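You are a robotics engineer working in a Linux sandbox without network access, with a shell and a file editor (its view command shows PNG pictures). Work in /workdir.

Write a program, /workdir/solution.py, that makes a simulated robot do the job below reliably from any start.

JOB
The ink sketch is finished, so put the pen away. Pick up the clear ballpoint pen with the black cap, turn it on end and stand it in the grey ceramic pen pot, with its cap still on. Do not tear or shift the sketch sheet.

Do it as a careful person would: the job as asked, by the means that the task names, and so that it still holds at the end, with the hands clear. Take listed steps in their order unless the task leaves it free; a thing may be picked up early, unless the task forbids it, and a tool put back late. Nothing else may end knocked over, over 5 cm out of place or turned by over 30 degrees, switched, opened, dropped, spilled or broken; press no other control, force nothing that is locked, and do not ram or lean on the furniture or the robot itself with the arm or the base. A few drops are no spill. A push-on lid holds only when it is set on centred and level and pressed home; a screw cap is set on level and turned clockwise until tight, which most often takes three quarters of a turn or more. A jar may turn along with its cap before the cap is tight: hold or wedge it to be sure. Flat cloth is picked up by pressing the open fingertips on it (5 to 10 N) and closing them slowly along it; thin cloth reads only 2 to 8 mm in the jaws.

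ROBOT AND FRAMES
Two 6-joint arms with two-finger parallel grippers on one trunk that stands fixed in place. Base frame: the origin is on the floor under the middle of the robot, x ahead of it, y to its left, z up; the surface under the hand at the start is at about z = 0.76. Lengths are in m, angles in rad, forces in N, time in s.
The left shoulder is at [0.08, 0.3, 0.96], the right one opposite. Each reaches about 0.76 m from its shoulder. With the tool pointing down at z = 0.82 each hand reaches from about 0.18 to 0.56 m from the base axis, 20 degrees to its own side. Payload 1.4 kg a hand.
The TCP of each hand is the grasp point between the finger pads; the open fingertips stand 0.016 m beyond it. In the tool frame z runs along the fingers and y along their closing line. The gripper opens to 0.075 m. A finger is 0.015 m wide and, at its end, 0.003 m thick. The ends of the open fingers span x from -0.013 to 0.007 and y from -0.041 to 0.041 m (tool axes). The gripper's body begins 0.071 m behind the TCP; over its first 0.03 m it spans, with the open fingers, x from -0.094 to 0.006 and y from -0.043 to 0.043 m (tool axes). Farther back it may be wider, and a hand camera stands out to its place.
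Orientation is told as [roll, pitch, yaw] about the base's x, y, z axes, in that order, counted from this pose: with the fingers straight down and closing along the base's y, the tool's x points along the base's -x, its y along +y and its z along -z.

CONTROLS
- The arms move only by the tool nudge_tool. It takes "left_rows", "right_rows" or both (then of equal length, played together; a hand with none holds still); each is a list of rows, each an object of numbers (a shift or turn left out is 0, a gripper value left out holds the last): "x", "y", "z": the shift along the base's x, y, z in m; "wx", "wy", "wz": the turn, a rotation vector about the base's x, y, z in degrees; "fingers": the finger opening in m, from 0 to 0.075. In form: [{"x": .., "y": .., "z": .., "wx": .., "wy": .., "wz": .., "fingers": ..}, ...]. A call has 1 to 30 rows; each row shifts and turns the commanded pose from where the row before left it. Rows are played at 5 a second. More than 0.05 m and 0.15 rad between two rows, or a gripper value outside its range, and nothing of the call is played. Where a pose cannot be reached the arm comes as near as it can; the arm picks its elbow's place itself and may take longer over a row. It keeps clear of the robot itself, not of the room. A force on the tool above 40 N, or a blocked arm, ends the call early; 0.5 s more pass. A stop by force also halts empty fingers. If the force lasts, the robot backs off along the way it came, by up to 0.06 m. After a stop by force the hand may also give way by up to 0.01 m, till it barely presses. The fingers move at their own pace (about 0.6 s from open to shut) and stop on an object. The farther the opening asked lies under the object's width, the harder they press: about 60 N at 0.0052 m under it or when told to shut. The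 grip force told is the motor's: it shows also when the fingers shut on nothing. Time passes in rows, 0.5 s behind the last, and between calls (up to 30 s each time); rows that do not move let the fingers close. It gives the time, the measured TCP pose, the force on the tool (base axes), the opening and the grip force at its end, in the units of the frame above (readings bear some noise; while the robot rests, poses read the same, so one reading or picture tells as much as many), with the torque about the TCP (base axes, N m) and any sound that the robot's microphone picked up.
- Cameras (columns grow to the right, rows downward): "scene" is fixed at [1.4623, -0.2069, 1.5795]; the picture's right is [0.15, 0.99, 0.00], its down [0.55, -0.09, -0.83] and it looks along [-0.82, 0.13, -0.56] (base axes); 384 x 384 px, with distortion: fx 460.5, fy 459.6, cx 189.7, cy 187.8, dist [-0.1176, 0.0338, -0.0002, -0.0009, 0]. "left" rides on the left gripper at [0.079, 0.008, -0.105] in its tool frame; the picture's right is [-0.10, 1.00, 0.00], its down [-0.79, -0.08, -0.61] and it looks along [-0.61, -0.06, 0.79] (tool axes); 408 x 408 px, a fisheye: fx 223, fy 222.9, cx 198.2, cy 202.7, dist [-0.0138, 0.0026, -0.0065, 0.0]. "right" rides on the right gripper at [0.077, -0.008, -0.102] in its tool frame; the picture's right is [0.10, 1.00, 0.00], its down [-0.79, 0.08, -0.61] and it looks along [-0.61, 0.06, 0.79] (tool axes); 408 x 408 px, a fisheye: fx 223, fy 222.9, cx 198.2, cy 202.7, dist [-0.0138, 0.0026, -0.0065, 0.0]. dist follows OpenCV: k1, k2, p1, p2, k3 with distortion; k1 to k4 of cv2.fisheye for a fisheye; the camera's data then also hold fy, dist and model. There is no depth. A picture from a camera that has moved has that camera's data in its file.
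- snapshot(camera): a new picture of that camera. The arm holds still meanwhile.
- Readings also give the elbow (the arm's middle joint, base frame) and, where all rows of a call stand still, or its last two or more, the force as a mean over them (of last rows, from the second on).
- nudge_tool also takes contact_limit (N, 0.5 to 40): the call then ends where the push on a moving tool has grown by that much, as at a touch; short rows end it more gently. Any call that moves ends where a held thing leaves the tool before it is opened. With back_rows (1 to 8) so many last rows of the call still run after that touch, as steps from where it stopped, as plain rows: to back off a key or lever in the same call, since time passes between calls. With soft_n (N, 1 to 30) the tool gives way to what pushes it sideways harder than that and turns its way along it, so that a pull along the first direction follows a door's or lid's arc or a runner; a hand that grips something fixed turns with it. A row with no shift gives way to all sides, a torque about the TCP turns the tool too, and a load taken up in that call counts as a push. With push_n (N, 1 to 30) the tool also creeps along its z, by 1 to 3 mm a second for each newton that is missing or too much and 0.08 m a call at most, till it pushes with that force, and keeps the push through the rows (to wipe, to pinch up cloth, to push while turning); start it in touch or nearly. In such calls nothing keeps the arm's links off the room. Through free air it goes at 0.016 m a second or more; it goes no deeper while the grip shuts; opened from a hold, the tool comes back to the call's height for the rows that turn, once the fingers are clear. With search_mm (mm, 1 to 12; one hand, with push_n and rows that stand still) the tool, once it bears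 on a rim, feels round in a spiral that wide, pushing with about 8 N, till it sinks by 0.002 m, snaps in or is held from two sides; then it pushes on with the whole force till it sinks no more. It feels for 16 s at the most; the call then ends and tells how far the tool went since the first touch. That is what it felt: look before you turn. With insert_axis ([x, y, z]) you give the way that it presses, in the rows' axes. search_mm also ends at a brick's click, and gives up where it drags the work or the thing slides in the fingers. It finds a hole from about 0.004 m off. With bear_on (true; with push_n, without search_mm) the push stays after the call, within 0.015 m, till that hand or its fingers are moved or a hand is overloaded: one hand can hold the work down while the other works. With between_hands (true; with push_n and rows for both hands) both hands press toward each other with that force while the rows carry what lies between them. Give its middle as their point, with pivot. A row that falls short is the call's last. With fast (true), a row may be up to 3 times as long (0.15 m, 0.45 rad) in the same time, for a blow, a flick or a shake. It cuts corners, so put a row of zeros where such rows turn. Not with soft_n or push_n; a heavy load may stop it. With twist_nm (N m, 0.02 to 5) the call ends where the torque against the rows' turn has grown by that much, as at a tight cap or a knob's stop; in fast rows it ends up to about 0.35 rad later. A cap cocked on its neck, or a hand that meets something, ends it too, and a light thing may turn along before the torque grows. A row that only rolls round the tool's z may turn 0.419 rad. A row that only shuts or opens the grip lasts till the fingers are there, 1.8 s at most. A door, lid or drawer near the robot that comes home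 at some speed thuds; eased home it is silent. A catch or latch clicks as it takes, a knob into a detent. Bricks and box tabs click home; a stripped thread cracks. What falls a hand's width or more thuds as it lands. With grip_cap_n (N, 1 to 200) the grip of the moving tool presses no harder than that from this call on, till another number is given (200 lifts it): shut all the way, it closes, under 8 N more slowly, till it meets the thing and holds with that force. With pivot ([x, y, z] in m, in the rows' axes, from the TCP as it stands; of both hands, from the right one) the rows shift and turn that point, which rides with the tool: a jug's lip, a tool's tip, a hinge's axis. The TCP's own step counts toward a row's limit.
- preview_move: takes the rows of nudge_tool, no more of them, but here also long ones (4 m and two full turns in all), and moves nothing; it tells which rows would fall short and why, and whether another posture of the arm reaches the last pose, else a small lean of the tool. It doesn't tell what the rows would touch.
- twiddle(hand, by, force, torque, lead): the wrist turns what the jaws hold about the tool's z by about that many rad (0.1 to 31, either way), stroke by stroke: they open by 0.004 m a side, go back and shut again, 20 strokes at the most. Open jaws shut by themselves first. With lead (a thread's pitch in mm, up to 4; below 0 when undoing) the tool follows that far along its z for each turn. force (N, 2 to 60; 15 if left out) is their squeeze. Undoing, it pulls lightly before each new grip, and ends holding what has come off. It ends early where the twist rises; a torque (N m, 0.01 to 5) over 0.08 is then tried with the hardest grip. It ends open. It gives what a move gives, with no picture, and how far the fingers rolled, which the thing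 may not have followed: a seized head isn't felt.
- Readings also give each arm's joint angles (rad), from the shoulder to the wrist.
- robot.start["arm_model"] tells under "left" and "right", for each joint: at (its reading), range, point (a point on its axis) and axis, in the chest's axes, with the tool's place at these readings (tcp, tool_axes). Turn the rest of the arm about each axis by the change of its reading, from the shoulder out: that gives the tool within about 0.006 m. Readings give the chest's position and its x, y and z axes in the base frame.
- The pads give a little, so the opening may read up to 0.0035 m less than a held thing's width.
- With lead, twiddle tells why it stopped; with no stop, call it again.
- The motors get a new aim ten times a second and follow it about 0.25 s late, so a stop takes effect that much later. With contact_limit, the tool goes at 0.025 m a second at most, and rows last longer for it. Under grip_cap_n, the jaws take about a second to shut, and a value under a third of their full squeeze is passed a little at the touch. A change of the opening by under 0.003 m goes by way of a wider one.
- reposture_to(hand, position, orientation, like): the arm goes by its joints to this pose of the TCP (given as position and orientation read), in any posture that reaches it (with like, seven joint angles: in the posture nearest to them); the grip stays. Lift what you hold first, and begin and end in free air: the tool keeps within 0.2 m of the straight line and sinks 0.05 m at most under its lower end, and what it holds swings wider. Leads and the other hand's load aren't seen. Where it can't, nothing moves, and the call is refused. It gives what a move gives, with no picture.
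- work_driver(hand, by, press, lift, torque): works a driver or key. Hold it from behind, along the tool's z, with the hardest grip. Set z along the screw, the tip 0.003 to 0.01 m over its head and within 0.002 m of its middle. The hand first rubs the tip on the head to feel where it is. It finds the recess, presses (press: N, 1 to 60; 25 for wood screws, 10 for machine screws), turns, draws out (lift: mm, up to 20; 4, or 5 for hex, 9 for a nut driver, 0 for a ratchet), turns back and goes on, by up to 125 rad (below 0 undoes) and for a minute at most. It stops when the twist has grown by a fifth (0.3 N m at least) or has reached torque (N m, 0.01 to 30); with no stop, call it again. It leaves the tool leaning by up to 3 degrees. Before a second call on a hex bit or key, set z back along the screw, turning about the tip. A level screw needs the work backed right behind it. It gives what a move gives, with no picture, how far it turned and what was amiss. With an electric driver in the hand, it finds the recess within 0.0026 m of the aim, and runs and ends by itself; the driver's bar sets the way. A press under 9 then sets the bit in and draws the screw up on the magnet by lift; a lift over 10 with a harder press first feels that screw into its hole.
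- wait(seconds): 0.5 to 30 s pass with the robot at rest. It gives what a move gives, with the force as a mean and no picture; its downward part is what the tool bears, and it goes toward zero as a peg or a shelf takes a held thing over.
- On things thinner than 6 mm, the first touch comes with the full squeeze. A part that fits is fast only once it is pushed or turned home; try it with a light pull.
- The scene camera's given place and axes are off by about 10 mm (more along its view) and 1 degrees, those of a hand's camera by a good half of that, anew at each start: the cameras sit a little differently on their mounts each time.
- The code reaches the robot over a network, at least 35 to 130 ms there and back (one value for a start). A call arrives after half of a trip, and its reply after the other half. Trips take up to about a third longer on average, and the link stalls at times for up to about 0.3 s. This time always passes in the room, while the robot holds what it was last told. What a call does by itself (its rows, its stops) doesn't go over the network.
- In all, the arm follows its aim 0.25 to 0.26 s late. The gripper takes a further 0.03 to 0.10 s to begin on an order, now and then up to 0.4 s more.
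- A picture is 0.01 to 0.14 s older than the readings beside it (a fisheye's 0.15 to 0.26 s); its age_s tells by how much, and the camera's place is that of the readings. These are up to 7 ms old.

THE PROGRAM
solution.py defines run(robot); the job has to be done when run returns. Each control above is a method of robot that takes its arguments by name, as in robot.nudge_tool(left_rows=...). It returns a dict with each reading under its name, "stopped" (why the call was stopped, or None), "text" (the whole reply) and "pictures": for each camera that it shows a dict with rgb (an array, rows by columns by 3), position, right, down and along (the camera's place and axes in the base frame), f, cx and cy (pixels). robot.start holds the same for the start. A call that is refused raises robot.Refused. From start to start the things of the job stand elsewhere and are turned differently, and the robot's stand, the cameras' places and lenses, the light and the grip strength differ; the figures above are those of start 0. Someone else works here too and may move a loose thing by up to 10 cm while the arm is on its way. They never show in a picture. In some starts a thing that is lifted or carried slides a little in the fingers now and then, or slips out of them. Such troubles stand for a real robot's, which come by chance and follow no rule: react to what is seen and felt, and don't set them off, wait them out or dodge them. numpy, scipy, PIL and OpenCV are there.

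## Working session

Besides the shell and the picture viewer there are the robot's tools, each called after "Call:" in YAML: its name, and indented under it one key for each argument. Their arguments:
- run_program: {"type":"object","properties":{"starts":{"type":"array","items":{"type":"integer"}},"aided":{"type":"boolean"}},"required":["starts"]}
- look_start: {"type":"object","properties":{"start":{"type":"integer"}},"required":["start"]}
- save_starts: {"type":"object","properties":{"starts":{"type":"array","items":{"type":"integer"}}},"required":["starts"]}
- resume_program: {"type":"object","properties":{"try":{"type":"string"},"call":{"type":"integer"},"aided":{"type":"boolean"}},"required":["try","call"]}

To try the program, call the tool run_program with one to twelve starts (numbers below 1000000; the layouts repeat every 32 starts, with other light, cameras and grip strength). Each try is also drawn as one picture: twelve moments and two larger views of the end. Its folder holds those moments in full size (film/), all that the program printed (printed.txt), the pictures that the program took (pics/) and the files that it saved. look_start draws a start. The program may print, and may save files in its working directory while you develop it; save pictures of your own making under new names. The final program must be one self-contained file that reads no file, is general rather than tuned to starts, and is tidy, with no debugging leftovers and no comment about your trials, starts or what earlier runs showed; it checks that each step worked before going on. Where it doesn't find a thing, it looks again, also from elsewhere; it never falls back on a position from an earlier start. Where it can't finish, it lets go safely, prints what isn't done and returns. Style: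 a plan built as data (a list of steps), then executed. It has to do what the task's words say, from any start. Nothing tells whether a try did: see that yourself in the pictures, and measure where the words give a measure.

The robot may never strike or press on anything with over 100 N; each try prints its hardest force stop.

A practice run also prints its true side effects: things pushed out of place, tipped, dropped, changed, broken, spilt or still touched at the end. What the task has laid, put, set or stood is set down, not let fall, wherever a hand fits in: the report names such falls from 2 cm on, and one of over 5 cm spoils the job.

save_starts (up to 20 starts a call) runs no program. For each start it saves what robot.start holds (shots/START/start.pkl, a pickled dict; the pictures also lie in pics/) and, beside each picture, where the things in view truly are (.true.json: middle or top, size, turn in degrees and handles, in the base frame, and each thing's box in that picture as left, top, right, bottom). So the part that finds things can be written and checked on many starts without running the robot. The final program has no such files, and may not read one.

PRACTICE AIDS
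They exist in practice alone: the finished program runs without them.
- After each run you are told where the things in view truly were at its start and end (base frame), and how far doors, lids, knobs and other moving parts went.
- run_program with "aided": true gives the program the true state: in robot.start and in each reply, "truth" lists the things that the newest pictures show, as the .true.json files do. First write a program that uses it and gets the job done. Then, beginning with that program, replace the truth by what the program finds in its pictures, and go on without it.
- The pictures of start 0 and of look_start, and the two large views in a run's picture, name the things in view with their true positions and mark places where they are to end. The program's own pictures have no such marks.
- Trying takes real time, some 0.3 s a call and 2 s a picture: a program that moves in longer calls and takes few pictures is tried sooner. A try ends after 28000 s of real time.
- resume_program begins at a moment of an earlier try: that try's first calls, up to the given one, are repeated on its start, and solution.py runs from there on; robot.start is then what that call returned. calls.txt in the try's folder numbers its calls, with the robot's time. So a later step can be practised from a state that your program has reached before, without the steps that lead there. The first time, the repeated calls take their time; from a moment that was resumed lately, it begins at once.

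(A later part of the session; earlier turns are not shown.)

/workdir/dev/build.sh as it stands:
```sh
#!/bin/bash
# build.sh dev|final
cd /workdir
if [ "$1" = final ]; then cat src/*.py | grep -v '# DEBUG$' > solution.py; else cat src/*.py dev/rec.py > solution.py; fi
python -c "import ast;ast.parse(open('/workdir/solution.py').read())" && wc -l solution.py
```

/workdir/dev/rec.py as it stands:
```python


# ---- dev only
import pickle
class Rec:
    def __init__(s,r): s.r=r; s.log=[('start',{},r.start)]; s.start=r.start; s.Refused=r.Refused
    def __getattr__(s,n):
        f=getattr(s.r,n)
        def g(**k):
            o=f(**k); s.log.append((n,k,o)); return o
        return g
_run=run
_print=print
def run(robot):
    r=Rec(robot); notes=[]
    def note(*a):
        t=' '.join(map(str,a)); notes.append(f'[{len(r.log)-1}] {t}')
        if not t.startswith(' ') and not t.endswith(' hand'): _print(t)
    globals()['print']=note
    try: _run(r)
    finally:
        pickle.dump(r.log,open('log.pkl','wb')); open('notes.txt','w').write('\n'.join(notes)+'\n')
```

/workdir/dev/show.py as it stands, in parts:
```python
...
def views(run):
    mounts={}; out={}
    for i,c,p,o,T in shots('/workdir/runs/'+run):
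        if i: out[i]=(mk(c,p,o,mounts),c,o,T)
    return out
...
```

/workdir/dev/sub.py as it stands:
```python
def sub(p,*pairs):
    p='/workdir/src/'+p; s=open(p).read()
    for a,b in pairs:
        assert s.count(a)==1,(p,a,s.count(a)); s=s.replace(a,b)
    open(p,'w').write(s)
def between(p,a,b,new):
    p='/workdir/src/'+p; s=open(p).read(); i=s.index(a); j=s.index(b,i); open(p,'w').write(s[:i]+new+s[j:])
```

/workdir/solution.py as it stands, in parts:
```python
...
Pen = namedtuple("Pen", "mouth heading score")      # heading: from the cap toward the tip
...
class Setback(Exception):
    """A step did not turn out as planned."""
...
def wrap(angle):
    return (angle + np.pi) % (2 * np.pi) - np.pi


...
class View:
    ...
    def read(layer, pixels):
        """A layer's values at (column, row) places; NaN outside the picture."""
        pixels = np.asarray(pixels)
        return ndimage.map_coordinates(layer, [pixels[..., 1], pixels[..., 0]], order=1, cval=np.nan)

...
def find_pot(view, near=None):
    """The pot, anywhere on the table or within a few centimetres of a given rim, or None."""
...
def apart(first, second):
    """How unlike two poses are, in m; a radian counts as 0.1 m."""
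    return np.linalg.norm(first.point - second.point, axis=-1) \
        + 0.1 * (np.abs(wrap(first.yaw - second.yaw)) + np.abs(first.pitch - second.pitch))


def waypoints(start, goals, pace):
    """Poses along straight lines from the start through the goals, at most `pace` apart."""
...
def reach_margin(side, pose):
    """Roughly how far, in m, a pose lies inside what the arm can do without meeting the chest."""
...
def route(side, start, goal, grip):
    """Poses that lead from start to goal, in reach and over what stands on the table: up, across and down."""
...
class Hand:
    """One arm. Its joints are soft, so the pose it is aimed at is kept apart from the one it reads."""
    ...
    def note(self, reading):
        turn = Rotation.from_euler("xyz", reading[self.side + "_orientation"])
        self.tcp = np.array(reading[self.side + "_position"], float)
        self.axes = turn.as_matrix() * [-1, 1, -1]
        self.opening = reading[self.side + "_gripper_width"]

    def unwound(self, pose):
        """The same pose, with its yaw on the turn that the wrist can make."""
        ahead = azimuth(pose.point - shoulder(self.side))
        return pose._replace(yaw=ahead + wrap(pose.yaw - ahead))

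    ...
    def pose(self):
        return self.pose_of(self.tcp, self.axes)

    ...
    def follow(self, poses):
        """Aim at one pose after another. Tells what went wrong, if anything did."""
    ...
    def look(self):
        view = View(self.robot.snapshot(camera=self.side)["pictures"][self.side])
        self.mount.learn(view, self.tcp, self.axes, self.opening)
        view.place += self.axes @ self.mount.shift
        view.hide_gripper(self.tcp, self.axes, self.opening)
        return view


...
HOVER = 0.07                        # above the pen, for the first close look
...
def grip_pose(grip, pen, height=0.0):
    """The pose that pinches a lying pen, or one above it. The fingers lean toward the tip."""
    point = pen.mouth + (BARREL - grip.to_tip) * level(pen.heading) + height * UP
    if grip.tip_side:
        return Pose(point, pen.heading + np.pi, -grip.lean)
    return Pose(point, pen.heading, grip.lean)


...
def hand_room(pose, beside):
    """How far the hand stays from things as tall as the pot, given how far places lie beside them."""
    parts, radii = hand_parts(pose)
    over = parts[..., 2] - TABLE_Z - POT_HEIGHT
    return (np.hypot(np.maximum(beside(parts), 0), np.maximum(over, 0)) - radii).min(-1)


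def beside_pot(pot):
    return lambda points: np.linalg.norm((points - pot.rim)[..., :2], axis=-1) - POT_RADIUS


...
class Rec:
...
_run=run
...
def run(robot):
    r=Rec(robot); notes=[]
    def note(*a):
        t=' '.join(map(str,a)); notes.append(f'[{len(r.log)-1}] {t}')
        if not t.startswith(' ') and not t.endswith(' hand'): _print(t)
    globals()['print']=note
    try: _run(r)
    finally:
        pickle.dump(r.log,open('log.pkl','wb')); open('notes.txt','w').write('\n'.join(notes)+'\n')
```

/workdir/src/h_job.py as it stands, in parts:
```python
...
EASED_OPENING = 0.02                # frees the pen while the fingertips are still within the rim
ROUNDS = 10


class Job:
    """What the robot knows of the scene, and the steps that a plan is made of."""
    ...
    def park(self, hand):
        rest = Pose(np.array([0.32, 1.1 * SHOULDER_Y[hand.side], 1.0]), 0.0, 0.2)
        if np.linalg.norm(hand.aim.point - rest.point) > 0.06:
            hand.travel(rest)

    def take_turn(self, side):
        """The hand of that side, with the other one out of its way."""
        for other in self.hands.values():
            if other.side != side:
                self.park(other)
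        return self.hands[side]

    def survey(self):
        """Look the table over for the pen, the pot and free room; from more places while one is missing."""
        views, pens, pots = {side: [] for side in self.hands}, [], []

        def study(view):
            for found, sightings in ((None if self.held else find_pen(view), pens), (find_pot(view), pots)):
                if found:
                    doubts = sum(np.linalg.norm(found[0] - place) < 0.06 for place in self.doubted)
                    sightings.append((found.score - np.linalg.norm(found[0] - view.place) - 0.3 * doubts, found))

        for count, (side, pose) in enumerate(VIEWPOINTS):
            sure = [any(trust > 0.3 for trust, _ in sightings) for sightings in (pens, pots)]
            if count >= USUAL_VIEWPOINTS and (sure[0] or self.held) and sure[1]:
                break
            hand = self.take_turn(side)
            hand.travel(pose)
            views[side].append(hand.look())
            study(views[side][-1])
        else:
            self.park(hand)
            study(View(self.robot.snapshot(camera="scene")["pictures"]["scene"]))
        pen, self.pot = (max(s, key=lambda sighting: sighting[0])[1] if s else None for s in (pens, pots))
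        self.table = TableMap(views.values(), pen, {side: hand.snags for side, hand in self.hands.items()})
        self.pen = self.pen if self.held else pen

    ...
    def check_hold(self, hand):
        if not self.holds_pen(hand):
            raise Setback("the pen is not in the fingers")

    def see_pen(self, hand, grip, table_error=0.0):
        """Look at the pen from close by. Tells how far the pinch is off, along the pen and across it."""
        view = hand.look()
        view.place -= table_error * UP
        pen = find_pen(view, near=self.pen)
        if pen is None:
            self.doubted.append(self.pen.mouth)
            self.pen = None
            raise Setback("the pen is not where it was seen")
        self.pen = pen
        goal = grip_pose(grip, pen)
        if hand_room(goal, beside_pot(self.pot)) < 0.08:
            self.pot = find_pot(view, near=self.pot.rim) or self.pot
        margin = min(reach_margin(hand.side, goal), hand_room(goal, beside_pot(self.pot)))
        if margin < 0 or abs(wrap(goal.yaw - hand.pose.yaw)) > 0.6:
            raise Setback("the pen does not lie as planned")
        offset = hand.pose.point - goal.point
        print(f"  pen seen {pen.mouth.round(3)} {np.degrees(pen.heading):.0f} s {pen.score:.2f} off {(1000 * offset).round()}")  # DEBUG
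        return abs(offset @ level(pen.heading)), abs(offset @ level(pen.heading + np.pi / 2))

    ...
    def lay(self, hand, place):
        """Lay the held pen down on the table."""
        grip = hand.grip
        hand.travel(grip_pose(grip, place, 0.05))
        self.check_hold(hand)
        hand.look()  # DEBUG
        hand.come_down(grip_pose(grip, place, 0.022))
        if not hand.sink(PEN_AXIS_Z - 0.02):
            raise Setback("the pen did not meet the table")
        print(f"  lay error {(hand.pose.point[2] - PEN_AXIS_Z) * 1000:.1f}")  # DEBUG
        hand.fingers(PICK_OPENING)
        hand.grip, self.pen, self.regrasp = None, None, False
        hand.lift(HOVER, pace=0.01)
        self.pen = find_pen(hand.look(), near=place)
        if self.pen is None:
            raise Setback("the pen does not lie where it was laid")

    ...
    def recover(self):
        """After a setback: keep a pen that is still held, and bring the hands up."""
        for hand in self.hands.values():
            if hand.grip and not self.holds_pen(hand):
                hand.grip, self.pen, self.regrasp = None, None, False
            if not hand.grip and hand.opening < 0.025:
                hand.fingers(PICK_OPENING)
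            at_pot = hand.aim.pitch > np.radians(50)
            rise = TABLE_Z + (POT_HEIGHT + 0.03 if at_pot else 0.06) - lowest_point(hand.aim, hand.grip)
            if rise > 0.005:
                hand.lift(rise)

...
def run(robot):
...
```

```bash
cd /workdir/dev; python - <<'E'
from sub import *
sub('h_job.py',
('''            hand = self.take_turn(side)
            hand.travel(pose)
            views[side]''','''            if any(apart(pose, snag) < 0.1 for snag in self.hands[side].snags):
                continue
            hand = self.take_turn(side)
            hand.travel(pose)
            views[side]'''),
('''        else:
            self.park(hand)
            study(''','''        else:
            for hand in self.hands.values():
                self.park(hand)
            study('''),
('''    def see_pen(self''','''    def room_at_pot(self, view, pose):
        """How far a pose keeps the hand from the pot, which is looked for again if it may have come close."""
        if not self.pot:
            return np.inf
        if hand_room(pose, beside_pot(self.pot)) < NUDGED:
            pot = find_pot(view, near=self.pot.rim) or find_pot(view)
            if pot and np.linalg.norm(pot.rim - self.pot.rim) < NUDGED:
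                self.pot = pot
        return hand_room(pose, beside_pot(self.pot))

    def see_pen(self'''),
('''        if hand_room(goal, beside_pot(self.pot)) < 0.08:
            self.pot = find_pot(view, near=self.pot.rim) or self.pot
        margin = min(reach_margin(hand.side, goal), hand_room(goal, beside_pot(self.pot)))
''','''        margin = min(reach_margin(hand.side, goal), self.room_at_pot(view, goal))
'''),
('''        hand.travel(grip_pose(grip, place, 0.05))
        self.check_hold(hand)
        hand.look()  # DEBUG
''','''        hand.travel(grip_pose(grip, place, HOVER))
        self.check_hold(hand)
        if self.room_at_pot(hand.look(), grip_pose(grip, place)) < 0:
            raise Setback("the pot stands in the way")
'''),
('ROUNDS = 10\n','NUDGED = 0.12                       # how far someone may have moved a thing since it was seen\nROUNDS = 10\n'))
E
cat > faults.py <<'E'


# ---- dev only: fault injection
def inject(robot):
    name=None
    for t in robot.start.get('truth',[]):
        if t['name']=='pen pot':
            for (x,y),n in FAULTS.items():
                if abs(x-t['centre'][0])+abs(y-t['centre'][1])<0.003: name=n
    print('FAULT',name)
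    if not name: return
    G=globals(); S=dict(n=0,done=False)
    kind,*arg=name.split(':'); arg=[float(a) for a in arg]
    def drop(hand):
        robot.nudge_tool(**{hand.side+'_rows':[{'fingers':0.03}]*3}); hand.note(robot.nudge_tool(**{hand.side+'_rows':[{'fingers':0.0}]*4}))
        S['done']=True; print('dropped at',hand.pose.point.round(3))
    if kind=='drop':      # drop:k:share  k-th travel with the pen
        old=Hand.travel
        def travel(hand,goal):
            if hand.grip and not S['done']:
                S['n']+=1
                if S['n']==arg[0]:
                    P=waypoints(hand.aim,route(hand.side,hand.aim,hand.unwound(goal),hand.grip),0.03)
                    hand.follow(P[1:max(2,int(len(P)*arg[1]))]); drop(hand); raise Setback('held thing left')
            old(hand,goal)
        Hand.travel=travel
    if kind=='droppot':   # at the k-th look at the pot
        old=Job.see_pot
        def see_pot(job,hand,anywhere=False):
            S['n']+=1
            if S['n']==arg[0]: drop(hand)
            return old(job,hand,anywhere)
        Job.see_pot=see_pot
    if kind in('pen','pot'):
        old=Job.survey
        def survey(job):
            old(job)
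            if not S['done']:
                S['done']=True; d=np.array([arg[0],arg[1],0])
                if kind=='pen': job.pen=Pen(job.pen.mouth+d,wrap(job.pen.heading+np.radians(arg[2])),1.0)
                else: job.pot=job.pot._replace(rim=job.pot.rim+d)
        Job.survey=survey
    if kind=='views': G['USUAL_VIEWPOINTS']=99
    if kind=='giveup': G['ROUNDS']=2; G['pen_enters']=lambda *a:False
    if kind=='nopot':
        old=Job.stand
        def stand(job,hand):
            G['find_pot']=lambda *a,**k:None; old(job,hand)
        Job.stand=stand; G['ROUNDS']=2
    if kind=='slide':     # slide:k:mm:deg  the k-th pick really holds otherwise
        old=Job.pick
        def pick(job,hand,grip):
            S['n']+=1
            if S['n']!=arg[0]: return old(job,hand,grip)
            old(job,hand,grip._replace(to_tip=grip.to_tip+arg[1]/1000,lean=grip.lean+np.radians(arg[2]))); hand.grip=grip
        Job.pick=pick
E
cat > mkfault.py <<'E'
import sys,glob,pickle,subprocess,json
F={}
for a in sys.argv[1:]:
    s,n=a.split('='); s=int(s)%32
    fs=[f for f in glob.glob('/workdir/runs/*/log.pkl') if int(f.split('start')[1].split('/')[0])%32==s]
    L=pickle.load(open(sorted(fs)[-1],'rb'))
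    c=[t for t in L[0][2]['truth'] if t['name']=='pen pot'][0]['centre']; F[(c[0],c[1])]=n
subprocess.run(['/workdir/dev/build.sh','dev'])
s=open('/workdir/solution.py').read().replace('    try: _run(r)','    inject(r)\n    try: _run(r)')
open('/workdir/solution.py','w').write(s+open('/workdir/dev/faults.py').read()+f'FAULTS={F}\n'); print(F)
E
python mkfault.py 7=drop:1:0.5 3=drop:2:0.6 13=droppot:2 14=pen:0.07:-0.06:25 15=pot:0.05:0.08 16=views 20=views 17=slide:2:0:-18
```

```text
1183 solution.py
{(0.475, -0.31): 'drop:1:0.5', (0.526, -0.393): 'drop:2:0.6', (0.473, -0.343): 'droppot:2', (0.492, -0.267): 'pen:0.07:-0.06:25', (0.497, -0.264): 'pot:0.05:0.08', (0.574, -0.237): 'views', (0.544, 0.025): 'views', (0.512, -0.227): 'slide:2:0:-18'}
```

Call:
run_program:
  starts: [7,3,13,14,15,16,20,17]
  aided: true

```text
start 7: the program ran to its end; ended at 299 s after 233 calls; force stops 0; side effects: none; picture: runs/017_start7/film.png
truly, at the start (base frame, m): ballpoint pen middle [0.512, 0.141, 0.765], turned -51.0 degrees; pen pot middle [0.475, -0.31, 0.805], turned 47.0 degrees; model stand middle [0.519, 0.639, 0.43], turned 0.0 degrees; curtain ring middle [0.405, 0.435, 0.839], slid to 0.0 (shut 0.0, open -0.15); curtain ring middle [0.345, 0.435, 0.839], slid to -0.0 (shut 0.0, open -0.094); curtain ring middle [0.485, 0.435, 0.839], slid to 0.0 (shut 0.0, open -0.226); curtain ring middle [0.303, 0.435, 0.839], slid to -0.0 (shut 0.0, open -0.056); pen cap middle [0.484, 0.207, 0.766], turned -50.0 degrees; block magnet middle [0.46, 0.19, 0.763], turned 3.0 degrees; curtain ring middle [0.26, 0.435, 0.839], slid to -0.0 (shut 0.0, open -0.017); wing nut middle [0.333, -0.12, 0.816], turned 0.0 degrees; washer middle [0.333,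 -0.12, 0.804], turned 0.0 degrees; washer middle [0.333, -0.12, 0.802], turned 0.0 degrees; hex lock nut middle [0.333, -0.12, 0.797], turned 0.0 degrees; block magnet middle [0.464, -0.137, 0.763], turned 24.0 degrees; curtain ring middle [0.568, 0.435, 0.839], slid to 0.0 (shut 0.0, open -0.305)
truly, at the end (base frame, m): ballpoint pen middle [0.464, -0.311, 0.826], turned 74.0 degrees; pen pot middle [0.475, -0.31, 0.805], turned 47.0 degrees; model stand middle [0.519, 0.639, 0.43], turned 0.0 degrees; pen cap middle [0.426, -0.306, 0.886], turned 74.0 degrees; curtain ring middle [0.345, 0.435, 0.839], slid to -0.0 (shut 0.0, open -0.094); curtain ring middle [0.405, 0.435, 0.839], slid to 0.0 (shut 0.0, open -0.15); curtain ring middle [0.485, 0.435, 0.839], slid to 0.0 (shut 0.0, open -0.226); wing nut middle [0.333, -0.12, 0.816], turned 0.0 degrees; hex lock nut middle [0.333, -0.12, 0.797], turned 0.0 degrees; block magnet middle [0.46, 0.189, 0.763], turned 3.0 degrees; curtain ring middle [0.568, 0.435, 0.839], slid to 0.0 (shut 0.0, open -0.305); block magnet middle [0.464, -0.137, 0.763], turned 24.0 degrees; model turntable middle [0.45, 0.699, 0.901], turned to 0.0 degrees (shut 0.0, open 90.0); block magnet middle [0.455, 0.03, 0.764], turned 102.0 degrees
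truly, parts that move: curtain ring slides from 0 (shut) to -150 (open) mm: 0 at the start, 0 to 0 on the way, 0 at the end; curtain ring slides from 0 (shut) to -94 (open) mm: -0 at the start, -0 to -0 on the way, -0 at the end; curtain ring slides from 0 (shut) to -226 (open) mm: 0 at the start, 0 to 0 on the way, 0 at the end; curtain ring slides from 0 (shut) to -56 (open) mm: -0 at the start, -0 to -0 on the way, -0 at the end; curtain ring slides from 0 (shut) to -17 (open) mm: -0 at the start, -0 to -0 on the way, -0 at the end; curtain ring slides from 0 (shut) to -305 (open) mm: 0 at the start, 0 to 0 on the way, 0 at the end; curtain ring slides from 0 (shut) to -379 (open) mm: 0 at the start, 0 to 0 on the way, 0 at the end; curtain ring slides from 0 (shut) to -439 (open) mm: 0 at the start, 0 to 0 on the way, 0 at the end
FAULT drop:1:0.5
dropped at [0.445 0.06  0.878]
setback: held thing left
the pen stands in the pot

start 3: the program ran to its end; ended at 331 s after 259 calls; force stops 0; side effects: none; picture: runs/017_start3/film.png
truly, at the start (base frame, m): ballpoint pen middle [0.562, 0.091, 0.765], turned -51.0 degrees; pen pot middle [0.526, -0.393, 0.805], turned 177.0 degrees; model stand middle [0.569, 0.589, 0.43], turned 0.0 degrees; curtain ring middle [0.395, 0.385, 0.839], slid to -0.0 (shut 0.0, open -0.094); curtain ring middle [0.353, 0.385, 0.839], slid to -0.0 (shut 0.0, open -0.056); curtain ring middle [0.31, 0.385, 0.839], slid to -0.0 (shut 0.0, open -0.017); wing nut middle [0.383, -0.17, 0.816], turned 0.0 degrees; washer middle [0.383, -0.17, 0.804], turned 0.0 degrees; washer middle [0.383, -0.17, 0.802], turned 0.0 degrees; hex lock nut middle [0.383, -0.17, 0.797], turned 0.0 degrees; block magnet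 middle [0.514, -0.187, 0.763], turned 24.0 degrees; pen cap middle [0.534, 0.157, 0.766], turned -50.0 degrees; block magnet middle [0.51, 0.14, 0.763], turned 3.0 degrees; curtain ring middle [0.618, 0.385, 0.839], slid to 0.0 (shut 0.0, open -0.305); curtain ring middle [0.696, 0.385, 0.839], slid to 0.0 (shut 0.0, open -0.379); block magnet middle [0.507, -0.019, 0.763], turned 76.0 degrees
truly, at the end (base frame, m): ballpoint pen middle [0.53, -0.383, 0.826], turned -167.0 degrees; pen pot middle [0.526, -0.393, 0.805], turned 177.0 degrees; model stand middle [0.569, 0.589, 0.43], turned 0.0 degrees; curtain ring middle [0.31, 0.385, 0.839], slid to -0.0 (shut 0.0, open -0.017); curtain ring middle [0.353, 0.385, 0.839], slid to -0.0 (shut 0.0, open -0.056); curtain ring middle [0.395, 0.385, 0.839], slid to -0.0 (shut 0.0, open -0.094); curtain ring middle [0.455, 0.385, 0.839], slid to 0.0 (shut 0.0, open -0.15); pen cap middle [0.541, -0.346, 0.886], turned -167.0 degrees; wing nut middle [0.383, -0.17, 0.816], turned 0.0 degrees; curtain ring middle [0.535, 0.385, 0.839], slid to 0.0 (shut 0.0, open -0.226); pebble middle [0.545, 0.615, 0.917], turned 40.0 degrees; model turntable middle [0.5, 0.649, 0.901], turned to 0.0 degrees (shut 0.0, open 90.0); plaster cube middle [0.47, 0.685, 0.937], turned 25.0 degrees
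truly, parts that move: curtain ring slides from 0 (shut) to -94 (open) mm: -0 at the start, -0 to -0 on the way, -0 at the end; curtain ring slides from 0 (shut) to -56 (open) mm: -0 at the start, -0 to -0 on the way, -0 at the end; curtain ring slides from 0 (shut) to -17 (open) mm: -0 at the start, -0 to -0 on the way, -0 at the end; curtain ring slides from 0 (shut) to -305 (open) mm: 0 at the start, 0 to 0 on the way, 0 at the end; curtain ring slides from 0 (shut) to -379 (open) mm: 0 at the start, 0 to 0 on the way, 0 at the end; model turntable turns from 0 (shut) to 90 (open) degrees: 0 at the start, 0 to 0 on the way, 0 at the end; curtain ring slides from 0 (shut) to -150 (open) mm: 0 at the start, 0 to 0 on the way, 0 at the end; curtain ring slides from 0 (shut) to -226 (open) mm: 0 at the start, 0 to 0 on the way, 0 at the end
FAULT drop:2:0.6
dropped at [ 0.414 -0.223  0.966]
setback: held thing left
the pen stands in the pot

start 13: the program ran to its end; ended at 825 s after 481 calls; force stops 0; side effects: pen was dropped, not set down; picture: runs/017_start13/film.png
truly, at the start (base frame, m): ballpoint pen middle [0.512, 0.141, 0.765], turned -51.0 degrees; pen pot middle [0.473, -0.343, 0.805], turned -21.0 degrees; model stand middle [0.519, 0.639, 0.43], turned 0.0 degrees; curtain ring middle [0.405, 0.435, 0.839], slid to 0.0 (shut 0.0, open -0.15); curtain ring middle [0.345, 0.435, 0.839], slid to -0.0 (shut 0.0, open -0.094); curtain ring middle [0.485, 0.435, 0.839], slid to 0.0 (shut 0.0, open -0.226); pen cap middle [0.484, 0.207, 0.766], turned -50.0 degrees; curtain ring middle [0.303, 0.435, 0.839], slid to -0.0 (shut 0.0, open -0.056); block magnet middle [0.46, 0.19, 0.763], turned 3.0 degrees; curtain ring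 middle [0.26, 0.435, 0.839], slid to -0.0 (shut 0.0, open -0.017); wing nut middle [0.333, -0.12, 0.816], turned 0.0 degrees; washer middle [0.333, -0.12, 0.804], turned 0.0 degrees; washer middle [0.333, -0.12, 0.802], turned 0.0 degrees; hex lock nut middle [0.333, -0.12, 0.797], turned 0.0 degrees; block magnet middle [0.464, -0.137, 0.763], turned 24.0 degrees; curtain ring middle [0.568, 0.435, 0.839], slid to 0.0 (shut 0.0, open -0.305)
truly, at the end (base frame, m): ballpoint pen middle [0.476, -0.301, 0.765], turned -161.0 degrees; pen pot middle [0.486, -0.347, 0.805], turned -25.0 degrees; model stand middle [0.519, 0.639, 0.43], turned 0.0 degrees; curtain ring middle [0.303, 0.435, 0.839], slid to -0.0 (shut 0.0, open -0.056); curtain ring middle [0.345, 0.435, 0.839], slid to -0.0 (shut 0.0, open -0.094); curtain ring middle [0.26, 0.435, 0.839], slid to -0.0 (shut 0.0, open -0.017); curtain ring middle [0.405, 0.435, 0.839], slid to 0.0 (shut 0.0, open -0.15); curtain ring middle [0.485, 0.435, 0.839], slid to 0.0 (shut 0.0, open -0.226); wing nut middle [0.333, -0.12, 0.816], turned 0.0 degrees; block magnet middle [0.46, 0.189, 0.763], turned 3.0 degrees; curtain ring middle [0.568, 0.435, 0.839], slid to 0.0 (shut 0.0, open -0.305); pen cap middle [0.545, -0.278, 0.765], turned -161.0 degrees; curtain ring middle [0.646, 0.435, 0.839], slid to 0.0 (shut 0.0, open -0.379); pebble middle [0.495, 0.665, 0.917], turned 40.0 degrees; model turntable middle [0.45, 0.699, 0.901], turned to 0.0 degrees (shut 0.0, open 90.0); plaster cube middle [0.42, 0.735, 0.937], turned 25.0 degrees
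truly, parts that move: curtain ring slides from 0 (shut) to -150 (open) mm: 0 at the start, 0 to 0 on the way, 0 at the end; curtain ring slides from 0 (shut) to -94 (open) mm: -0 at the start, -0 to -0 on the way, -0 at the end; curtain ring slides from 0 (shut) to -226 (open) mm: 0 at the start, 0 to 0 on the way, 0 at the end; curtain ring slides from 0 (shut) to -56 (open) mm: -0 at the start, -0 to -0 on the way, -0 at the end; curtain ring slides from 0 (shut) to -17 (open) mm: -0 at the start, -0 to -0 on the way, -0 at the end; curtain ring slides from 0 (shut) to -305 (open) mm: 0 at the start, 0 to 0 on the way, 0 at the end; model turntable turns from 0 (shut) to 90 (open) degrees: 0 at the start, 0 to 0 on the way, 0 at the end; curtain ring slides from 0 (shut) to -379 (open) mm: 0 at the start, 0 to 0 on the way, 0 at the end
FAULT droppot:2
dropped at [ 0.398 -0.327  0.971]
setback: the pen does not go into the pot
setback: the pen is not seen in the pot
setback: the pen is not seen in the pot
setback: no way to take the pen to the pot was found
setback: the pen is not seen in the pot
setback: the pen is not seen in the pot
setback: the pen is not seen in the pot
setback: the pen is not where it was seen
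setback: the pen is not where it was seen
setback: the pen is not where it was seen
not done: the pen does not stand in the pot

start 14: the program ran to its end; ended at 213 s after 159 calls; force stops 0; side effects: none; picture: runs/017_start14/film.png
truly, at the start (base frame, m): ballpoint pen middle [0.562, 0.091, 0.765], turned -51.0 degrees; pen pot middle [0.492, -0.267, 0.805], turned 98.0 degrees; model stand middle [0.569, 0.589, 0.43], turned 0.0 degrees; curtain ring middle [0.395, 0.385, 0.839], slid to -0.0 (shut 0.0, open -0.094); curtain ring middle [0.353, 0.385, 0.839], slid to -0.0 (shut 0.0, open -0.056); curtain ring middle [0.455, 0.385, 0.839], slid to 0.0 (shut 0.0, open -0.15); curtain ring middle [0.31, 0.385, 0.839], slid to -0.0 (shut 0.0, open -0.017); wing nut middle [0.383, -0.17, 0.816], turned 0.0 degrees; washer middle [0.383, -0.17, 0.804], turned 0.0 degrees; washer middle [0.383, -0.17, 0.802], turned 0.0 degrees; hex lock nut middle [0.383, -0.17, 0.797], turned 0.0 degrees; curtain ring middle [0.535, 0.385, 0.839], slid to 0.0 (shut 0.0, open -0.226); block magnet middle [0.514, -0.187, 0.763], turned 24.0 degrees; pen cap middle [0.534, 0.157, 0.766], turned -50.0 degrees; block magnet middle [0.51, 0.14, 0.763], turned 3.0 degrees; curtain ring middle [0.618, 0.385, 0.839], slid to 0.0 (shut 0.0, open -0.305)
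truly, at the end (base frame, m): ballpoint pen middle [0.481, -0.267, 0.826], turned 151.0 degrees; pen pot middle [0.492, -0.267, 0.805], turned 98.0 degrees; model stand middle [0.569, 0.589, 0.43], turned 0.0 degrees; curtain ring middle [0.31, 0.385, 0.839], slid to -0.0 (shut 0.0, open -0.017); curtain ring middle [0.353, 0.385, 0.839], slid to -0.0 (shut 0.0, open -0.056); pen cap middle [0.443, -0.263, 0.886], turned 151.0 degrees; curtain ring middle [0.395, 0.385, 0.839], slid to -0.0 (shut 0.0, open -0.094); curtain ring middle [0.455, 0.385, 0.839], slid to 0.0 (shut 0.0, open -0.15); wing nut middle [0.383, -0.17, 0.816], turned 0.0 degrees; hex lock nut middle [0.383, -0.17, 0.797], turned 0.0 degrees; curtain ring middle [0.535, 0.385, 0.839], slid to 0.0 (shut 0.0, open -0.226); block magnet middle [0.514, -0.187, 0.763], turned 24.0 degrees; block magnet middle [0.51, 0.139, 0.763], turned 3.0 degrees; pebble middle [0.545, 0.615, 0.917], turned 40.0 degrees; model turntable middle [0.5, 0.649, 0.901], turned to 0.0 degrees (shut 0.0, open 90.0); plaster cube middle [0.47, 0.685, 0.937], turned 25.0 degrees
truly, parts that move: curtain ring slides from 0 (shut) to -94 (open) mm: -0 at the start, -0 to -0 on the way, -0 at the end; curtain ring slides from 0 (shut) to -56 (open) mm: -0 at the start, -0 to -0 on the way, -0 at the end; curtain ring slides from 0 (shut) to -150 (open) mm: 0 at the start, 0 to 0 on the way, 0 at the end; curtain ring slides from 0 (shut) to -17 (open) mm: -0 at the start, -0 to -0 on the way, -0 at the end; curtain ring slides from 0 (shut) to -226 (open) mm: 0 at the start, 0 to 0 on the way, 0 at the end; curtain ring slides from 0 (shut) to -305 (open) mm: 0 at the start, 0 to 0 on the way, 0 at the end; model turntable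 turns from 0 (shut) to 90 (open) degrees: 0 at the start, 0 to 0 on the way, 0 at the end; curtain ring slides from 0 (shut) to -379 (open) mm: 0 at the start, 0 to 0 on the way, 0 at the end
FAULT pen:0.07:-0.06:25
setback: no way to take the pen to the pot was found
the pen stands in the pot

start 15: the program ran to its end; ended at 215 s after 156 calls; force stops 0; side effects: none; picture: runs/017_start15/film.png
truly, at the start (base frame, m): ballpoint pen middle [0.512, 0.141, 0.765], turned -51.0 degrees; pen pot middle [0.497, -0.264, 0.805], turned 12.0 degrees; model stand middle [0.519, 0.639, 0.43], turned 0.0 degrees; curtain ring middle [0.405, 0.435, 0.839], slid to 0.0 (shut 0.0, open -0.15); curtain ring middle [0.345, 0.435, 0.839], slid to -0.0 (shut 0.0, open -0.094); curtain ring middle [0.485, 0.435, 0.839], slid to 0.0 (shut 0.0, open -0.226); pen cap middle [0.484, 0.207, 0.766], turned -50.0 degrees; curtain ring middle [0.303, 0.435, 0.839], slid to -0.0 (shut 0.0, open -0.056); block magnet middle [0.46, 0.19, 0.763], turned 3.0 degrees; curtain ring middle [0.26, 0.435, 0.839], slid to -0.0 (shut 0.0, open -0.017); wing nut middle [0.333, -0.12, 0.816], turned 0.0 degrees; washer middle [0.333, -0.12, 0.804], turned 0.0 degrees; washer middle [0.333, -0.12, 0.802], turned 0.0 degrees; hex lock nut middle [0.333, -0.12, 0.797], turned 0.0 degrees; block magnet middle [0.464, -0.137, 0.763], turned 24.0 degrees; curtain ring middle [0.568, 0.435, 0.839], slid to 0.0 (shut 0.0, open -0.305)
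truly, at the end (base frame, m): ballpoint pen middle [0.487, -0.264, 0.826], turned 114.0 degrees; pen pot middle [0.497, -0.264, 0.805], turned 12.0 degrees; model stand middle [0.519, 0.639, 0.43], turned 0.0 degrees; pen cap middle [0.448, -0.258, 0.886], turned 114.0 degrees; curtain ring middle [0.345, 0.435, 0.839], slid to -0.0 (shut 0.0, open -0.094); curtain ring middle [0.405, 0.435, 0.839], slid to 0.0 (shut 0.0, open -0.15); curtain ring middle [0.485, 0.435, 0.839], slid to 0.0 (shut 0.0, open -0.226); wing nut middle [0.333, -0.12, 0.816], turned 0.0 degrees; washer middle [0.333, -0.12, 0.804], turned 0.0 degrees; washer middle [0.333, -0.12, 0.802], turned 0.0 degrees; hex lock nut middle [0.333, -0.12, 0.797], turned 0.0 degrees; block magnet middle [0.464, -0.137, 0.763], turned 24.0 degrees; pebble middle [0.495, 0.665, 0.917], turned 40.0 degrees; model turntable middle [0.45, 0.699, 0.901], turned to 0.0 degrees (shut 0.0, open 90.0); block magnet middle [0.458, 0.031, 0.763], turned 76.0 degrees
truly, parts that move: curtain ring slides from 0 (shut) to -150 (open) mm: 0 at the start, 0 to 0 on the way, 0 at the end; curtain ring slides from 0 (shut) to -94 (open) mm: -0 at the start, -0 to -0 on the way, -0 at the end; curtain ring slides from 0 (shut) to -226 (open) mm: 0 at the start, 0 to 0 on the way, 0 at the end; curtain ring slides from 0 (shut) to -56 (open) mm: -0 at the start, -0 to -0 on the way, -0 at the end; curtain ring slides from 0 (shut) to -17 (open) mm: -0 at the start, -0 to -0 on the way, -0 at the end; curtain ring slides from 0 (shut) to -305 (open) mm: 0 at the start, 0 to 0 on the way, 0 at the end; model turntable turns from 0 (shut) to 90 (open) degrees: 0 at the start, 0 to 0 on the way, 0 at the end; curtain ring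 slides from 0 (shut) to -379 (open) mm: 0 at the start, 0 to 0 on the way, 0 at the end
FAULT pot:0.05:0.08
the pen stands in the pot

start 16: the program ran to its end; ended at 230 s after 168 calls; force stops 0; side effects: none; picture: runs/017_start16/film.png
truly, at the start (base frame, m): ballpoint pen middle [0.462, 0.141, 0.765], turned -51.0 degrees; pen pot middle [0.574, -0.237, 0.805], turned -110.0 degrees; model stand middle [0.469, 0.639, 0.43], turned 0.0 degrees; curtain ring middle [0.435, 0.435, 0.839], slid to 0.0 (shut 0.0, open -0.226); curtain ring middle [0.355, 0.435, 0.839], slid to 0.0 (shut 0.0, open -0.15); pen cap middle [0.434, 0.207, 0.766], turned -50.0 degrees; block magnet middle [0.41, 0.19, 0.763], turned 3.0 degrees; curtain ring middle [0.295, 0.435, 0.839], slid to -0.0 (shut 0.0, open -0.094); curtain ring middle [0.253, 0.435, 0.839], slid to -0.0 (shut 0.0, open -0.056); block magnet middle [0.414, -0.137, 0.763], turned 24.0 degrees; wing nut middle [0.283, -0.12, 0.816], turned 0.0 degrees; washer middle [0.283, -0.12, 0.804], turned 0.0 degrees; washer middle [0.283, -0.12, 0.802], turned 0.0 degrees; hex lock nut middle [0.283, -0.12, 0.797], turned 0.0 degrees; curtain ring middle [0.596, 0.435, 0.839], slid to 0.0 (shut 0.0, open -0.379); push pin middle [0.645, 0.197, 0.773], turned 0.0 degrees
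truly, at the end (base frame, m): ballpoint pen middle [0.563, -0.235, 0.826], turned -173.0 degrees; pen pot middle [0.574, -0.237, 0.805], turned -110.0 degrees; model stand middle [0.469, 0.639, 0.43], turned 0.0 degrees; curtain ring middle [0.295, 0.435, 0.839], slid to -0.0 (shut 0.0, open -0.094); curtain ring middle [0.355, 0.435, 0.839], slid to 0.0 (shut 0.0, open -0.15); curtain ring middle [0.253, 0.435, 0.839], slid to -0.0 (shut 0.0, open -0.056); curtain ring middle [0.435, 0.435, 0.839], slid to 0.0 (shut 0.0, open -0.226); pen cap middle [0.525, -0.234, 0.886], turned -173.0 degrees; curtain ring middle [0.518, 0.435, 0.839], slid to 0.0 (shut 0.0, open -0.305); wing nut middle [0.283, -0.12, 0.816], turned 0.0 degrees; washer middle [0.283, -0.12, 0.804], turned 0.0 degrees; block magnet middle [0.41, 0.189, 0.763], turned 3.0 degrees; washer middle [0.283, -0.12, 0.802], turned 0.0 degrees; block magnet middle [0.414, -0.137, 0.763], turned 24.0 degrees; block magnet middle [0.408, 0.031, 0.763], turned 76.0 degrees; plaster wedge middle [0.664, 0.552, 0.897], turned 15.0 degrees
truly, parts that move: curtain ring slides from 0 (shut) to -226 (open) mm: 0 at the start, 0 to 0 on the way, 0 at the end; curtain ring slides from 0 (shut) to -150 (open) mm: 0 at the start, 0 to 0 on the way, 0 at the end; curtain ring slides from 0 (shut) to -94 (open) mm: -0 at the start, -0 to -0 on the way, -0 at the end; curtain ring slides from 0 (shut) to -56 (open) mm: -0 at the start, -0 to -0 on the way, -0 at the end; curtain ring slides from 0 (shut) to -379 (open) mm: 0 at the start, 0 to 0 on the way, 0 at the end; model turntable turns from 0 (shut) to 90 (open) degrees: 0 at the start, 0 to 0 on the way, 0 at the end; curtain ring slides from 0 (shut) to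 -305 (open) mm: 0 at the start, 0 to 0 on the way, 0 at the end; curtain ring slides from 0 (shut) to -17 (open) mm: -0 at the start, -0 to -0 on the way, -0 at the end
FAULT views
the pen stands in the pot

start 20: the program ran to its end; ended at 236 s after 174 calls; force stops 0; side effects: none; picture: runs/017_start20/film.png
truly, at the start (base frame, m): ballpoint pen middle [0.263, 0.391, 0.765], turned -6.0 degrees; pen pot middle [0.544, 0.025, 0.805], turned -20.0 degrees; model stand middle [-0.085, 0.748, 0.43], turned 45.0 degrees; sketch sheet middle [0.389, 0.354, 0.76], its own corners [[0.432, 0.149, 0.76], [0.601, 0.318, 0.76], [0.354, 0.566, 0.76], [0.177, 0.389, 0.76]], 100% lying open; block magnet middle [0.301, 0.275, 0.763], turned 121.0 degrees; block magnet middle [0.425, 0.16, 0.763], turned 69.0 degrees; push pin middle [0.595, 0.319, 0.773], turned 45.0 degrees; wing nut middle [0.32, 0.08, 0.816], turned 45.0 degrees; washer middle [0.32, 0.08, 0.804], turned 45.0 degrees; washer middle [0.32, 0.08, 0.802], turned 45.0 degrees; hex lock nut middle [0.32, 0.08, 0.797], turned 45.0 degrees; pen cap middle [0.196, 0.418, 0.766], turned -5.0 degrees; push pin middle [0.352, 0.56, 0.773], turned 45.0 degrees; push pin middle [0.574, 0.547, 0.769], turned -65.0 degrees; pin dish middle [0.573, 0.559, 0.767], turned 45.0 degrees; eraser middle [0.675, 0.463, 0.766], turned 115.0 degrees
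truly, at the end (base frame, m): ballpoint pen middle [0.533, 0.025, 0.826], turned 173.0 degrees; pen pot middle [0.544, 0.025, 0.805], turned -20.0 degrees; model stand middle [-0.085, 0.748, 0.43], turned 45.0 degrees; block magnet middle [0.301, 0.275, 0.763], turned 121.0 degrees; sketch sheet middle [0.389, 0.354, 0.76], its own corners [[0.432, 0.149, 0.76], [0.601, 0.318, 0.76], [0.354, 0.566, 0.76], [0.177, 0.389, 0.76]], 100% lying open; block magnet middle [0.425, 0.16, 0.763], turned 69.0 degrees; wing nut middle [0.32, 0.08, 0.816], turned 45.0 degrees; washer middle [0.32, 0.08, 0.804], turned 45.0 degrees; hex lock nut middle [0.32, 0.08, 0.797], turned 45.0 degrees; push pin middle [0.595, 0.319, 0.773], turned 45.0 degrees; pen cap middle [0.496, 0.032, 0.887], turned 173.0 degrees; desk lamp switch middle [0.444, 0.656, 0.831], turned to -22.0 degrees (shut -22.0, open 22.0); pin dish middle [0.573, 0.559, 0.767], turned 45.0 degrees
truly, parts that move: desk lamp switch turns from -22 (shut) to 22 (open) degrees: -22 at the start, -22 to -22 on the way, -22 at the end; curtain ring slides from 0 (shut) to -226 (open) mm: 0 at the start, 0 to 0 on the way, -0 at the end; curtain ring slides from 0 (shut) to -94 (open) mm: -0 at the start, -0 to -0 on the way, -0 at the end; desk lamp arm turns from 0 (shut) to 120 (open) degrees: 0 at the start, 0 to 0 on the way, 0 at the end; curtain ring slides from 0 (shut) to -305 (open) mm: 0 at the start, 0 to 0 on the way, 0 at the end; curtain ring slides from 0 (shut) to -150 (open) mm: 0 at the start, 0 to 0 on the way, 0 at the end
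FAULT views
the pen stands in the pot

start 17: the program ran to its end; ended at 379 s after 310 calls; force stops 0; side effects: none; picture: runs/017_start17/film.png
truly, at the start (base frame, m): ballpoint pen middle [0.512, 0.141, 0.765], turned -51.0 degrees; pen pot middle [0.512, -0.227, 0.805], turned -136.0 degrees; model stand middle [0.519, 0.639, 0.43], turned 0.0 degrees; curtain ring middle [0.405, 0.435, 0.839], slid to 0.0 (shut 0.0, open -0.15); curtain ring middle [0.345, 0.435, 0.839], slid to -0.0 (shut 0.0, open -0.094); curtain ring middle [0.485, 0.435, 0.839], slid to 0.0 (shut 0.0, open -0.226); curtain ring middle [0.303, 0.435, 0.839], slid to -0.0 (shut 0.0, open -0.056); pen cap middle [0.484, 0.207, 0.766], turned -50.0 degrees; block magnet middle [0.46, 0.19, 0.763], turned 3.0 degrees; curtain ring middle [0.26, 0.435, 0.839], slid to -0.0 (shut 0.0, open -0.017); wing nut middle [0.333, -0.12, 0.816], turned 0.0 degrees; washer middle [0.333, -0.12, 0.804], turned 0.0 degrees; washer middle [0.333, -0.12, 0.802], turned 0.0 degrees; hex lock nut middle [0.333, -0.12, 0.797], turned 0.0 degrees; block magnet middle [0.464, -0.137, 0.763], turned 24.0 degrees; curtain ring middle [0.568, 0.435, 0.839], slid to 0.0 (shut 0.0, open -0.305)
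truly, at the end (base frame, m): ballpoint pen middle [0.499, -0.243, 0.826], turned -134.0 degrees; pen pot middle [0.496, -0.232, 0.805], turned -142.0 degrees; model stand middle [0.519, 0.639, 0.43], turned 0.0 degrees; curtain ring middle [0.303, 0.435, 0.839], slid to -0.0 (shut 0.0, open -0.056); curtain ring middle [0.345, 0.435, 0.839], slid to -0.0 (shut 0.0, open -0.094); curtain ring middle [0.405, 0.435, 0.839], slid to 0.0 (shut 0.0, open -0.15); pen cap middle [0.518, -0.276, 0.886], turned -134.0 degrees; curtain ring middle [0.485, 0.435, 0.839], slid to 0.0 (shut 0.0, open -0.226); wing nut middle [0.333, -0.12, 0.816], turned 0.0 degrees; washer middle [0.333, -0.12, 0.804], turned 0.0 degrees; washer middle [0.333, -0.12, 0.802], turned 0.0 degrees; hex lock nut middle [0.333, -0.12, 0.797], turned 0.0 degrees; curtain ring middle [0.568, 0.435, 0.839], slid to 0.0 (shut 0.0, open -0.305); block magnet middle [0.464, -0.137, 0.763], turned 24.0 degrees; pebble middle [0.495, 0.665, 0.917], turned 40.0 degrees; model turntable middle [0.45, 0.699, 0.901], turned to 0.0 degrees (shut 0.0, open 90.0)
truly, parts that move: curtain ring slides from 0 (shut) to -150 (open) mm: 0 at the start, 0 to 0 on the way, 0 at the end; curtain ring slides from 0 (shut) to -94 (open) mm: -0 at the start, -0 to -0 on the way, -0 at the end; curtain ring slides from 0 (shut) to -226 (open) mm: 0 at the start, 0 to 0 on the way, 0 at the end; curtain ring slides from 0 (shut) to -56 (open) mm: -0 at the start, -0 to -0 on the way, -0 at the end; curtain ring slides from 0 (shut) to -17 (open) mm: -0 at the start, -0 to -0 on the way, -0 at the end; curtain ring slides from 0 (shut) to -305 (open) mm: 0 at the start, 0 to 0 on the way, 0 at the end; model turntable turns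 from 0 (shut) to 90 (open) degrees: 0 at the start, 0 to 0 on the way, 0 at the end; curtain ring slides from 0 (shut) to -379 (open) mm: 0 at the start, 0 to 0 on the way, 0 at the end
FAULT slide:2:0:-18
setback: the pot is not where it was seen
setback: the pen does not go into the pot
the pen stands in the pot
```

```bash
cd /workdir/dev; python track.py 017_start13 | cut -c1-260 | tail -22; python track.py 017_start17 | cut -c1-300; cat show.py | head -40; cat t_cover.py
```

```text
== 017_start13
[0] POT [ 0.473 -0.343  0.805]
[0] PEN [0.512 0.141 0.765] [0.484 0.207 0.766] | FAULT droppot:2 | pick: left hand | table error 4.8
[45] held l tip(tool) [-72.  -2.  47.] ang 22 tip [0.532 0.075 0.794] w 0.0064 | lay: left hand
[47] held l tip(tool) [-64.   5.  49.] ang 22 tip [ 0.393 -0.18   0.83 ] w 0.0064 | lay error 9.0
[64] PEN [ 0.383 -0.111  0.764] [ 0.372 -0.04   0.765] | pick: right hand | table error 6.2
[98] held r tip(tool) [63. -8. 43.] ang 21 tip [ 0.39  -0.186  0.803] w 0.0064 | stand: right hand
[100] held r tip(tool) [69. -9. 31.] ang 23 tip [ 0.355 -0.34   0.907] w 0.0064 | dropped at [ 0.398 -0.327  0.971]
[104] PEN [ 0.476 -0.301  0.765] [ 0.545 -0.278  0.765] | entry blocked False off [ -9.   3. -32.] | enters: inside -0.09 (6) before 0.00 (43) off 0.0045 | entry blocked False off [  1.  -2. -26.] | enters: inside -0.04 (8) before -0.00 (28) off -0.0020 | entr
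[378] POT [ 0.476 -0.344  0.805]
[379] POT [ 0.48  -0.346  0.805] | table error -7.9
[407] POT [ 0.484 -0.346  0.805]
[410] POT [ 0.486 -0.347  0.805] | pick: right hand | pick: right hand | park: left hand | park: right hand | not done: the pen does not stand in the pot
== 017_start17
[0] POT [ 0.512 -0.227  0.805]
[0] PEN [0.512 0.141 0.765] [0.484 0.207 0.766] | FAULT slide:2:0:-18 | pick: left hand | table error 1.4
[47] held l tip(tool) [-72.  -1.  58.] ang 31 tip [0.532 0.075 0.797] w 0.0065 | lay: left hand
[49] held l tip(tool) [-71.  -1.  58.] ang 31 tip [ 0.405 -0.145  0.837] w 0.0063 | lay error 1.7
[69] PEN [ 0.394 -0.075  0.765] [ 0.38  -0.004  0.765] | pick: right hand | table error 2.1
[107] held r tip(tool) [96.  3. 20.] ang 3 tip [ 0.401 -0.152  0.801] w 0.0065 | stand: right hand
[109] held r tip(tool) [94. -0. 10.] ang 1 tip [ 0.397 -0.253  0.897] w 0.0065
[112] held r tip(tool) [93. -1.  8.] ang 0 tip [ 0.416 -0.246  0.851] w 0.0065
[133] held r tip(tool) [93. -2. 10.] ang 1 tip [ 0.484 -0.234  0.829] w 0.0065
[134] POT [ 0.507 -0.229  0.805] | stand: right hand
[136] held r tip(tool) [94.  1. 10.] ang 1 tip [ 0.395 -0.245  0.893] w 0.0065
[139] held r tip(tool) [94. -1. 10.] ang 1 tip [ 0.413 -0.248  0.851] w 0.0065
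[161] held r tip(tool) [94. -2.  9.] ang 0 tip [ 0.479 -0.238  0.829] w 0.0065 | entry blocked False off [  4.  -4. -26.] | enters: inside 0.12 (8) before -0.03 (24) off -0.0025
[162] POT [ 0.503 -0.231  0.805]
[182] held r tip(tool) [93. -2. 10.] ang 1 tip [ 0.476 -0.234  0.829] w 0.0065 | entry blocked False off [  5.   2. -26.] | enters: inside 0.11 (9) before -0.03 (22) off -0.0025
[183] POT [ 0.501 -0.231  0.805]
[203] held r tip(tool) [94. -3.  9.] ang 0 tip [ 0.471 -0.236  0.83 ] w 0.0065 | entry blocked False off [  3.   2. -25.] | enters: inside 0.08 (9) before -0.01 (21) off -0.0025 | setback: the pen does not go into the pot
[204] POT [ 0.496 -0.232  0.805] | lay: right hand
[206] held r tip(tool) [94.  2. 23.] ang 3 tip [ 0.403 -0.151  0.856] w 0.0065 | lay error 17.2
[221] PEN [ 0.396 -0.084  0.765] [ 0.385 -0.014  0.765] | pick: right hand | table error 6.9
[255] held r tip(tool) [87.  3. 53.] ang 21 tip [ 0.405 -0.161  0.802] w 0.0067 | stand: right hand
[257] held r tip(tool) [91.  1. 42.] ang 18 tip [ 0.411 -0.201  0.88 ] w 0.0067
[260] held r tip(tool) [89. -2. 43.] ang 18 tip [ 0.434 -0.215  0.849] w 0.0067
[281] held r tip(tool) [89.  1. 41.] ang 18 tip [ 0.491 -0.23   0.827] w 0.0067 | entry blocked False off [ -1.  -2. -23.] | enters: inside 0.45 (10) before 0.01 (20) off -0.0005 | floor [ 4.  0. -2.]
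[302] held r tip(tool) [87. -1. 43.] ang 18 tip [ 0.501 -0.229  0.764] w 0.0067 | confirm: right hand
[309] PEN [ 0.499 -0.243  0.826] [ 0.518 -0.276  0.886] | standing (0.97, np.float64(0.65)) | park: right hand | the pen stands in the pot
"""show.py run idx... : pictures with pot fit / pen fit"""
from vis import *
def views(run):
    mounts={}; out={}
    for i,c,p,o,T in shots('/workdir/runs/'+run):
        if i: out[i]=(mk(c,p,o,mounts),c,o,T)
    return out
if __name__=='__main__':
    ims=[]; mode=sys.argv[1]; V=None
    for a in sys.argv[2:]:
        if 'start' in a: V=views(a); run=a; continue
        v,c,o,T=V[int(a)]; pen=pot=None
        if mode=='pot': pot=find_pot(v,np.array(T['pen pot']['centre'])+.045*UP) if 'pen pot' in T else find_pot(v); t=pot_err(pot,T)
        elif mode=='pen': pen=find_pen(v); t=pen_err(pen,T)
        else: t=''
        ims.append(draw(v,pen,pot,k=2,txt=f'{run} {a} {t}'))
    ims=[cv2.resize(i,(544,544),interpolation=cv2.INTER_AREA) if len(ims)<=6 else cv2.resize(i,(420,420),interpolation=cv2.INTER_AREA) for i in ims]
    sheet(ims,3 if len(ims)<=6 else 4)
from vis import *
d=pickle.load(open('/workdir/shots/0/start.pkl','rb'))
P=table_points(0.008); ims=[]; tot=np.zeros(P.shape[:2])
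def view_at(side,pose):
    pic=dict(d['pictures'][side]); t,A,w=rd(d,side); B=tool_axes(pose); tcp=pose.point-PINCH*B[:,2]; R=B@A.T
    pic['position']=tcp+R@(np.array(pic['position'])-t)
    for k in('right','down','along'): pic[k]=R@np.array(pic[k])
    v=View(pic); v.hide_gripper(tcp,B,0.075); return v
for k,(side,pose) in enumerate(VIEWPOINTS):
    v=view_at(side,pose); off=P-v.place
    seen=np.isfinite(v.sample(v.light,P))&(np.linalg.norm(off,axis=-1)<0.5); seen=ndimage.binary_erosion(seen,iterations=4)
    tot+=seen; print(k,side,pose.point,'reach %.3f'%reach_margin(side,pose))
    if k==3: usual=tot.copy()
for t in(usual,tot):
    im=cv2.applyColorMap((np.clip(t,0,4)*63).astype(np.uint8),cv2.COLORMAP_VIRIDIS)[...,::-1].copy()
    for s in SHOULDER_Y: im[np.abs(np.linalg.norm((P-shoulder(s))[...,:2],axis=-1)-0.56)<0.004]=(255,0,0)
    im[(P[...,0]<0.165)&(np.abs(P[...,1])<0.41)]=128
    im[(np.abs((P[...,0]+.05)%.1-.05)<.004)&(np.abs((P[...,1]+.05)%.1-.05)<.004)]=255
    ims.append(cv2.resize(im[::-1,::-1],None,fx=4,fy=4,interpolation=0))
sheet(ims,2)
```

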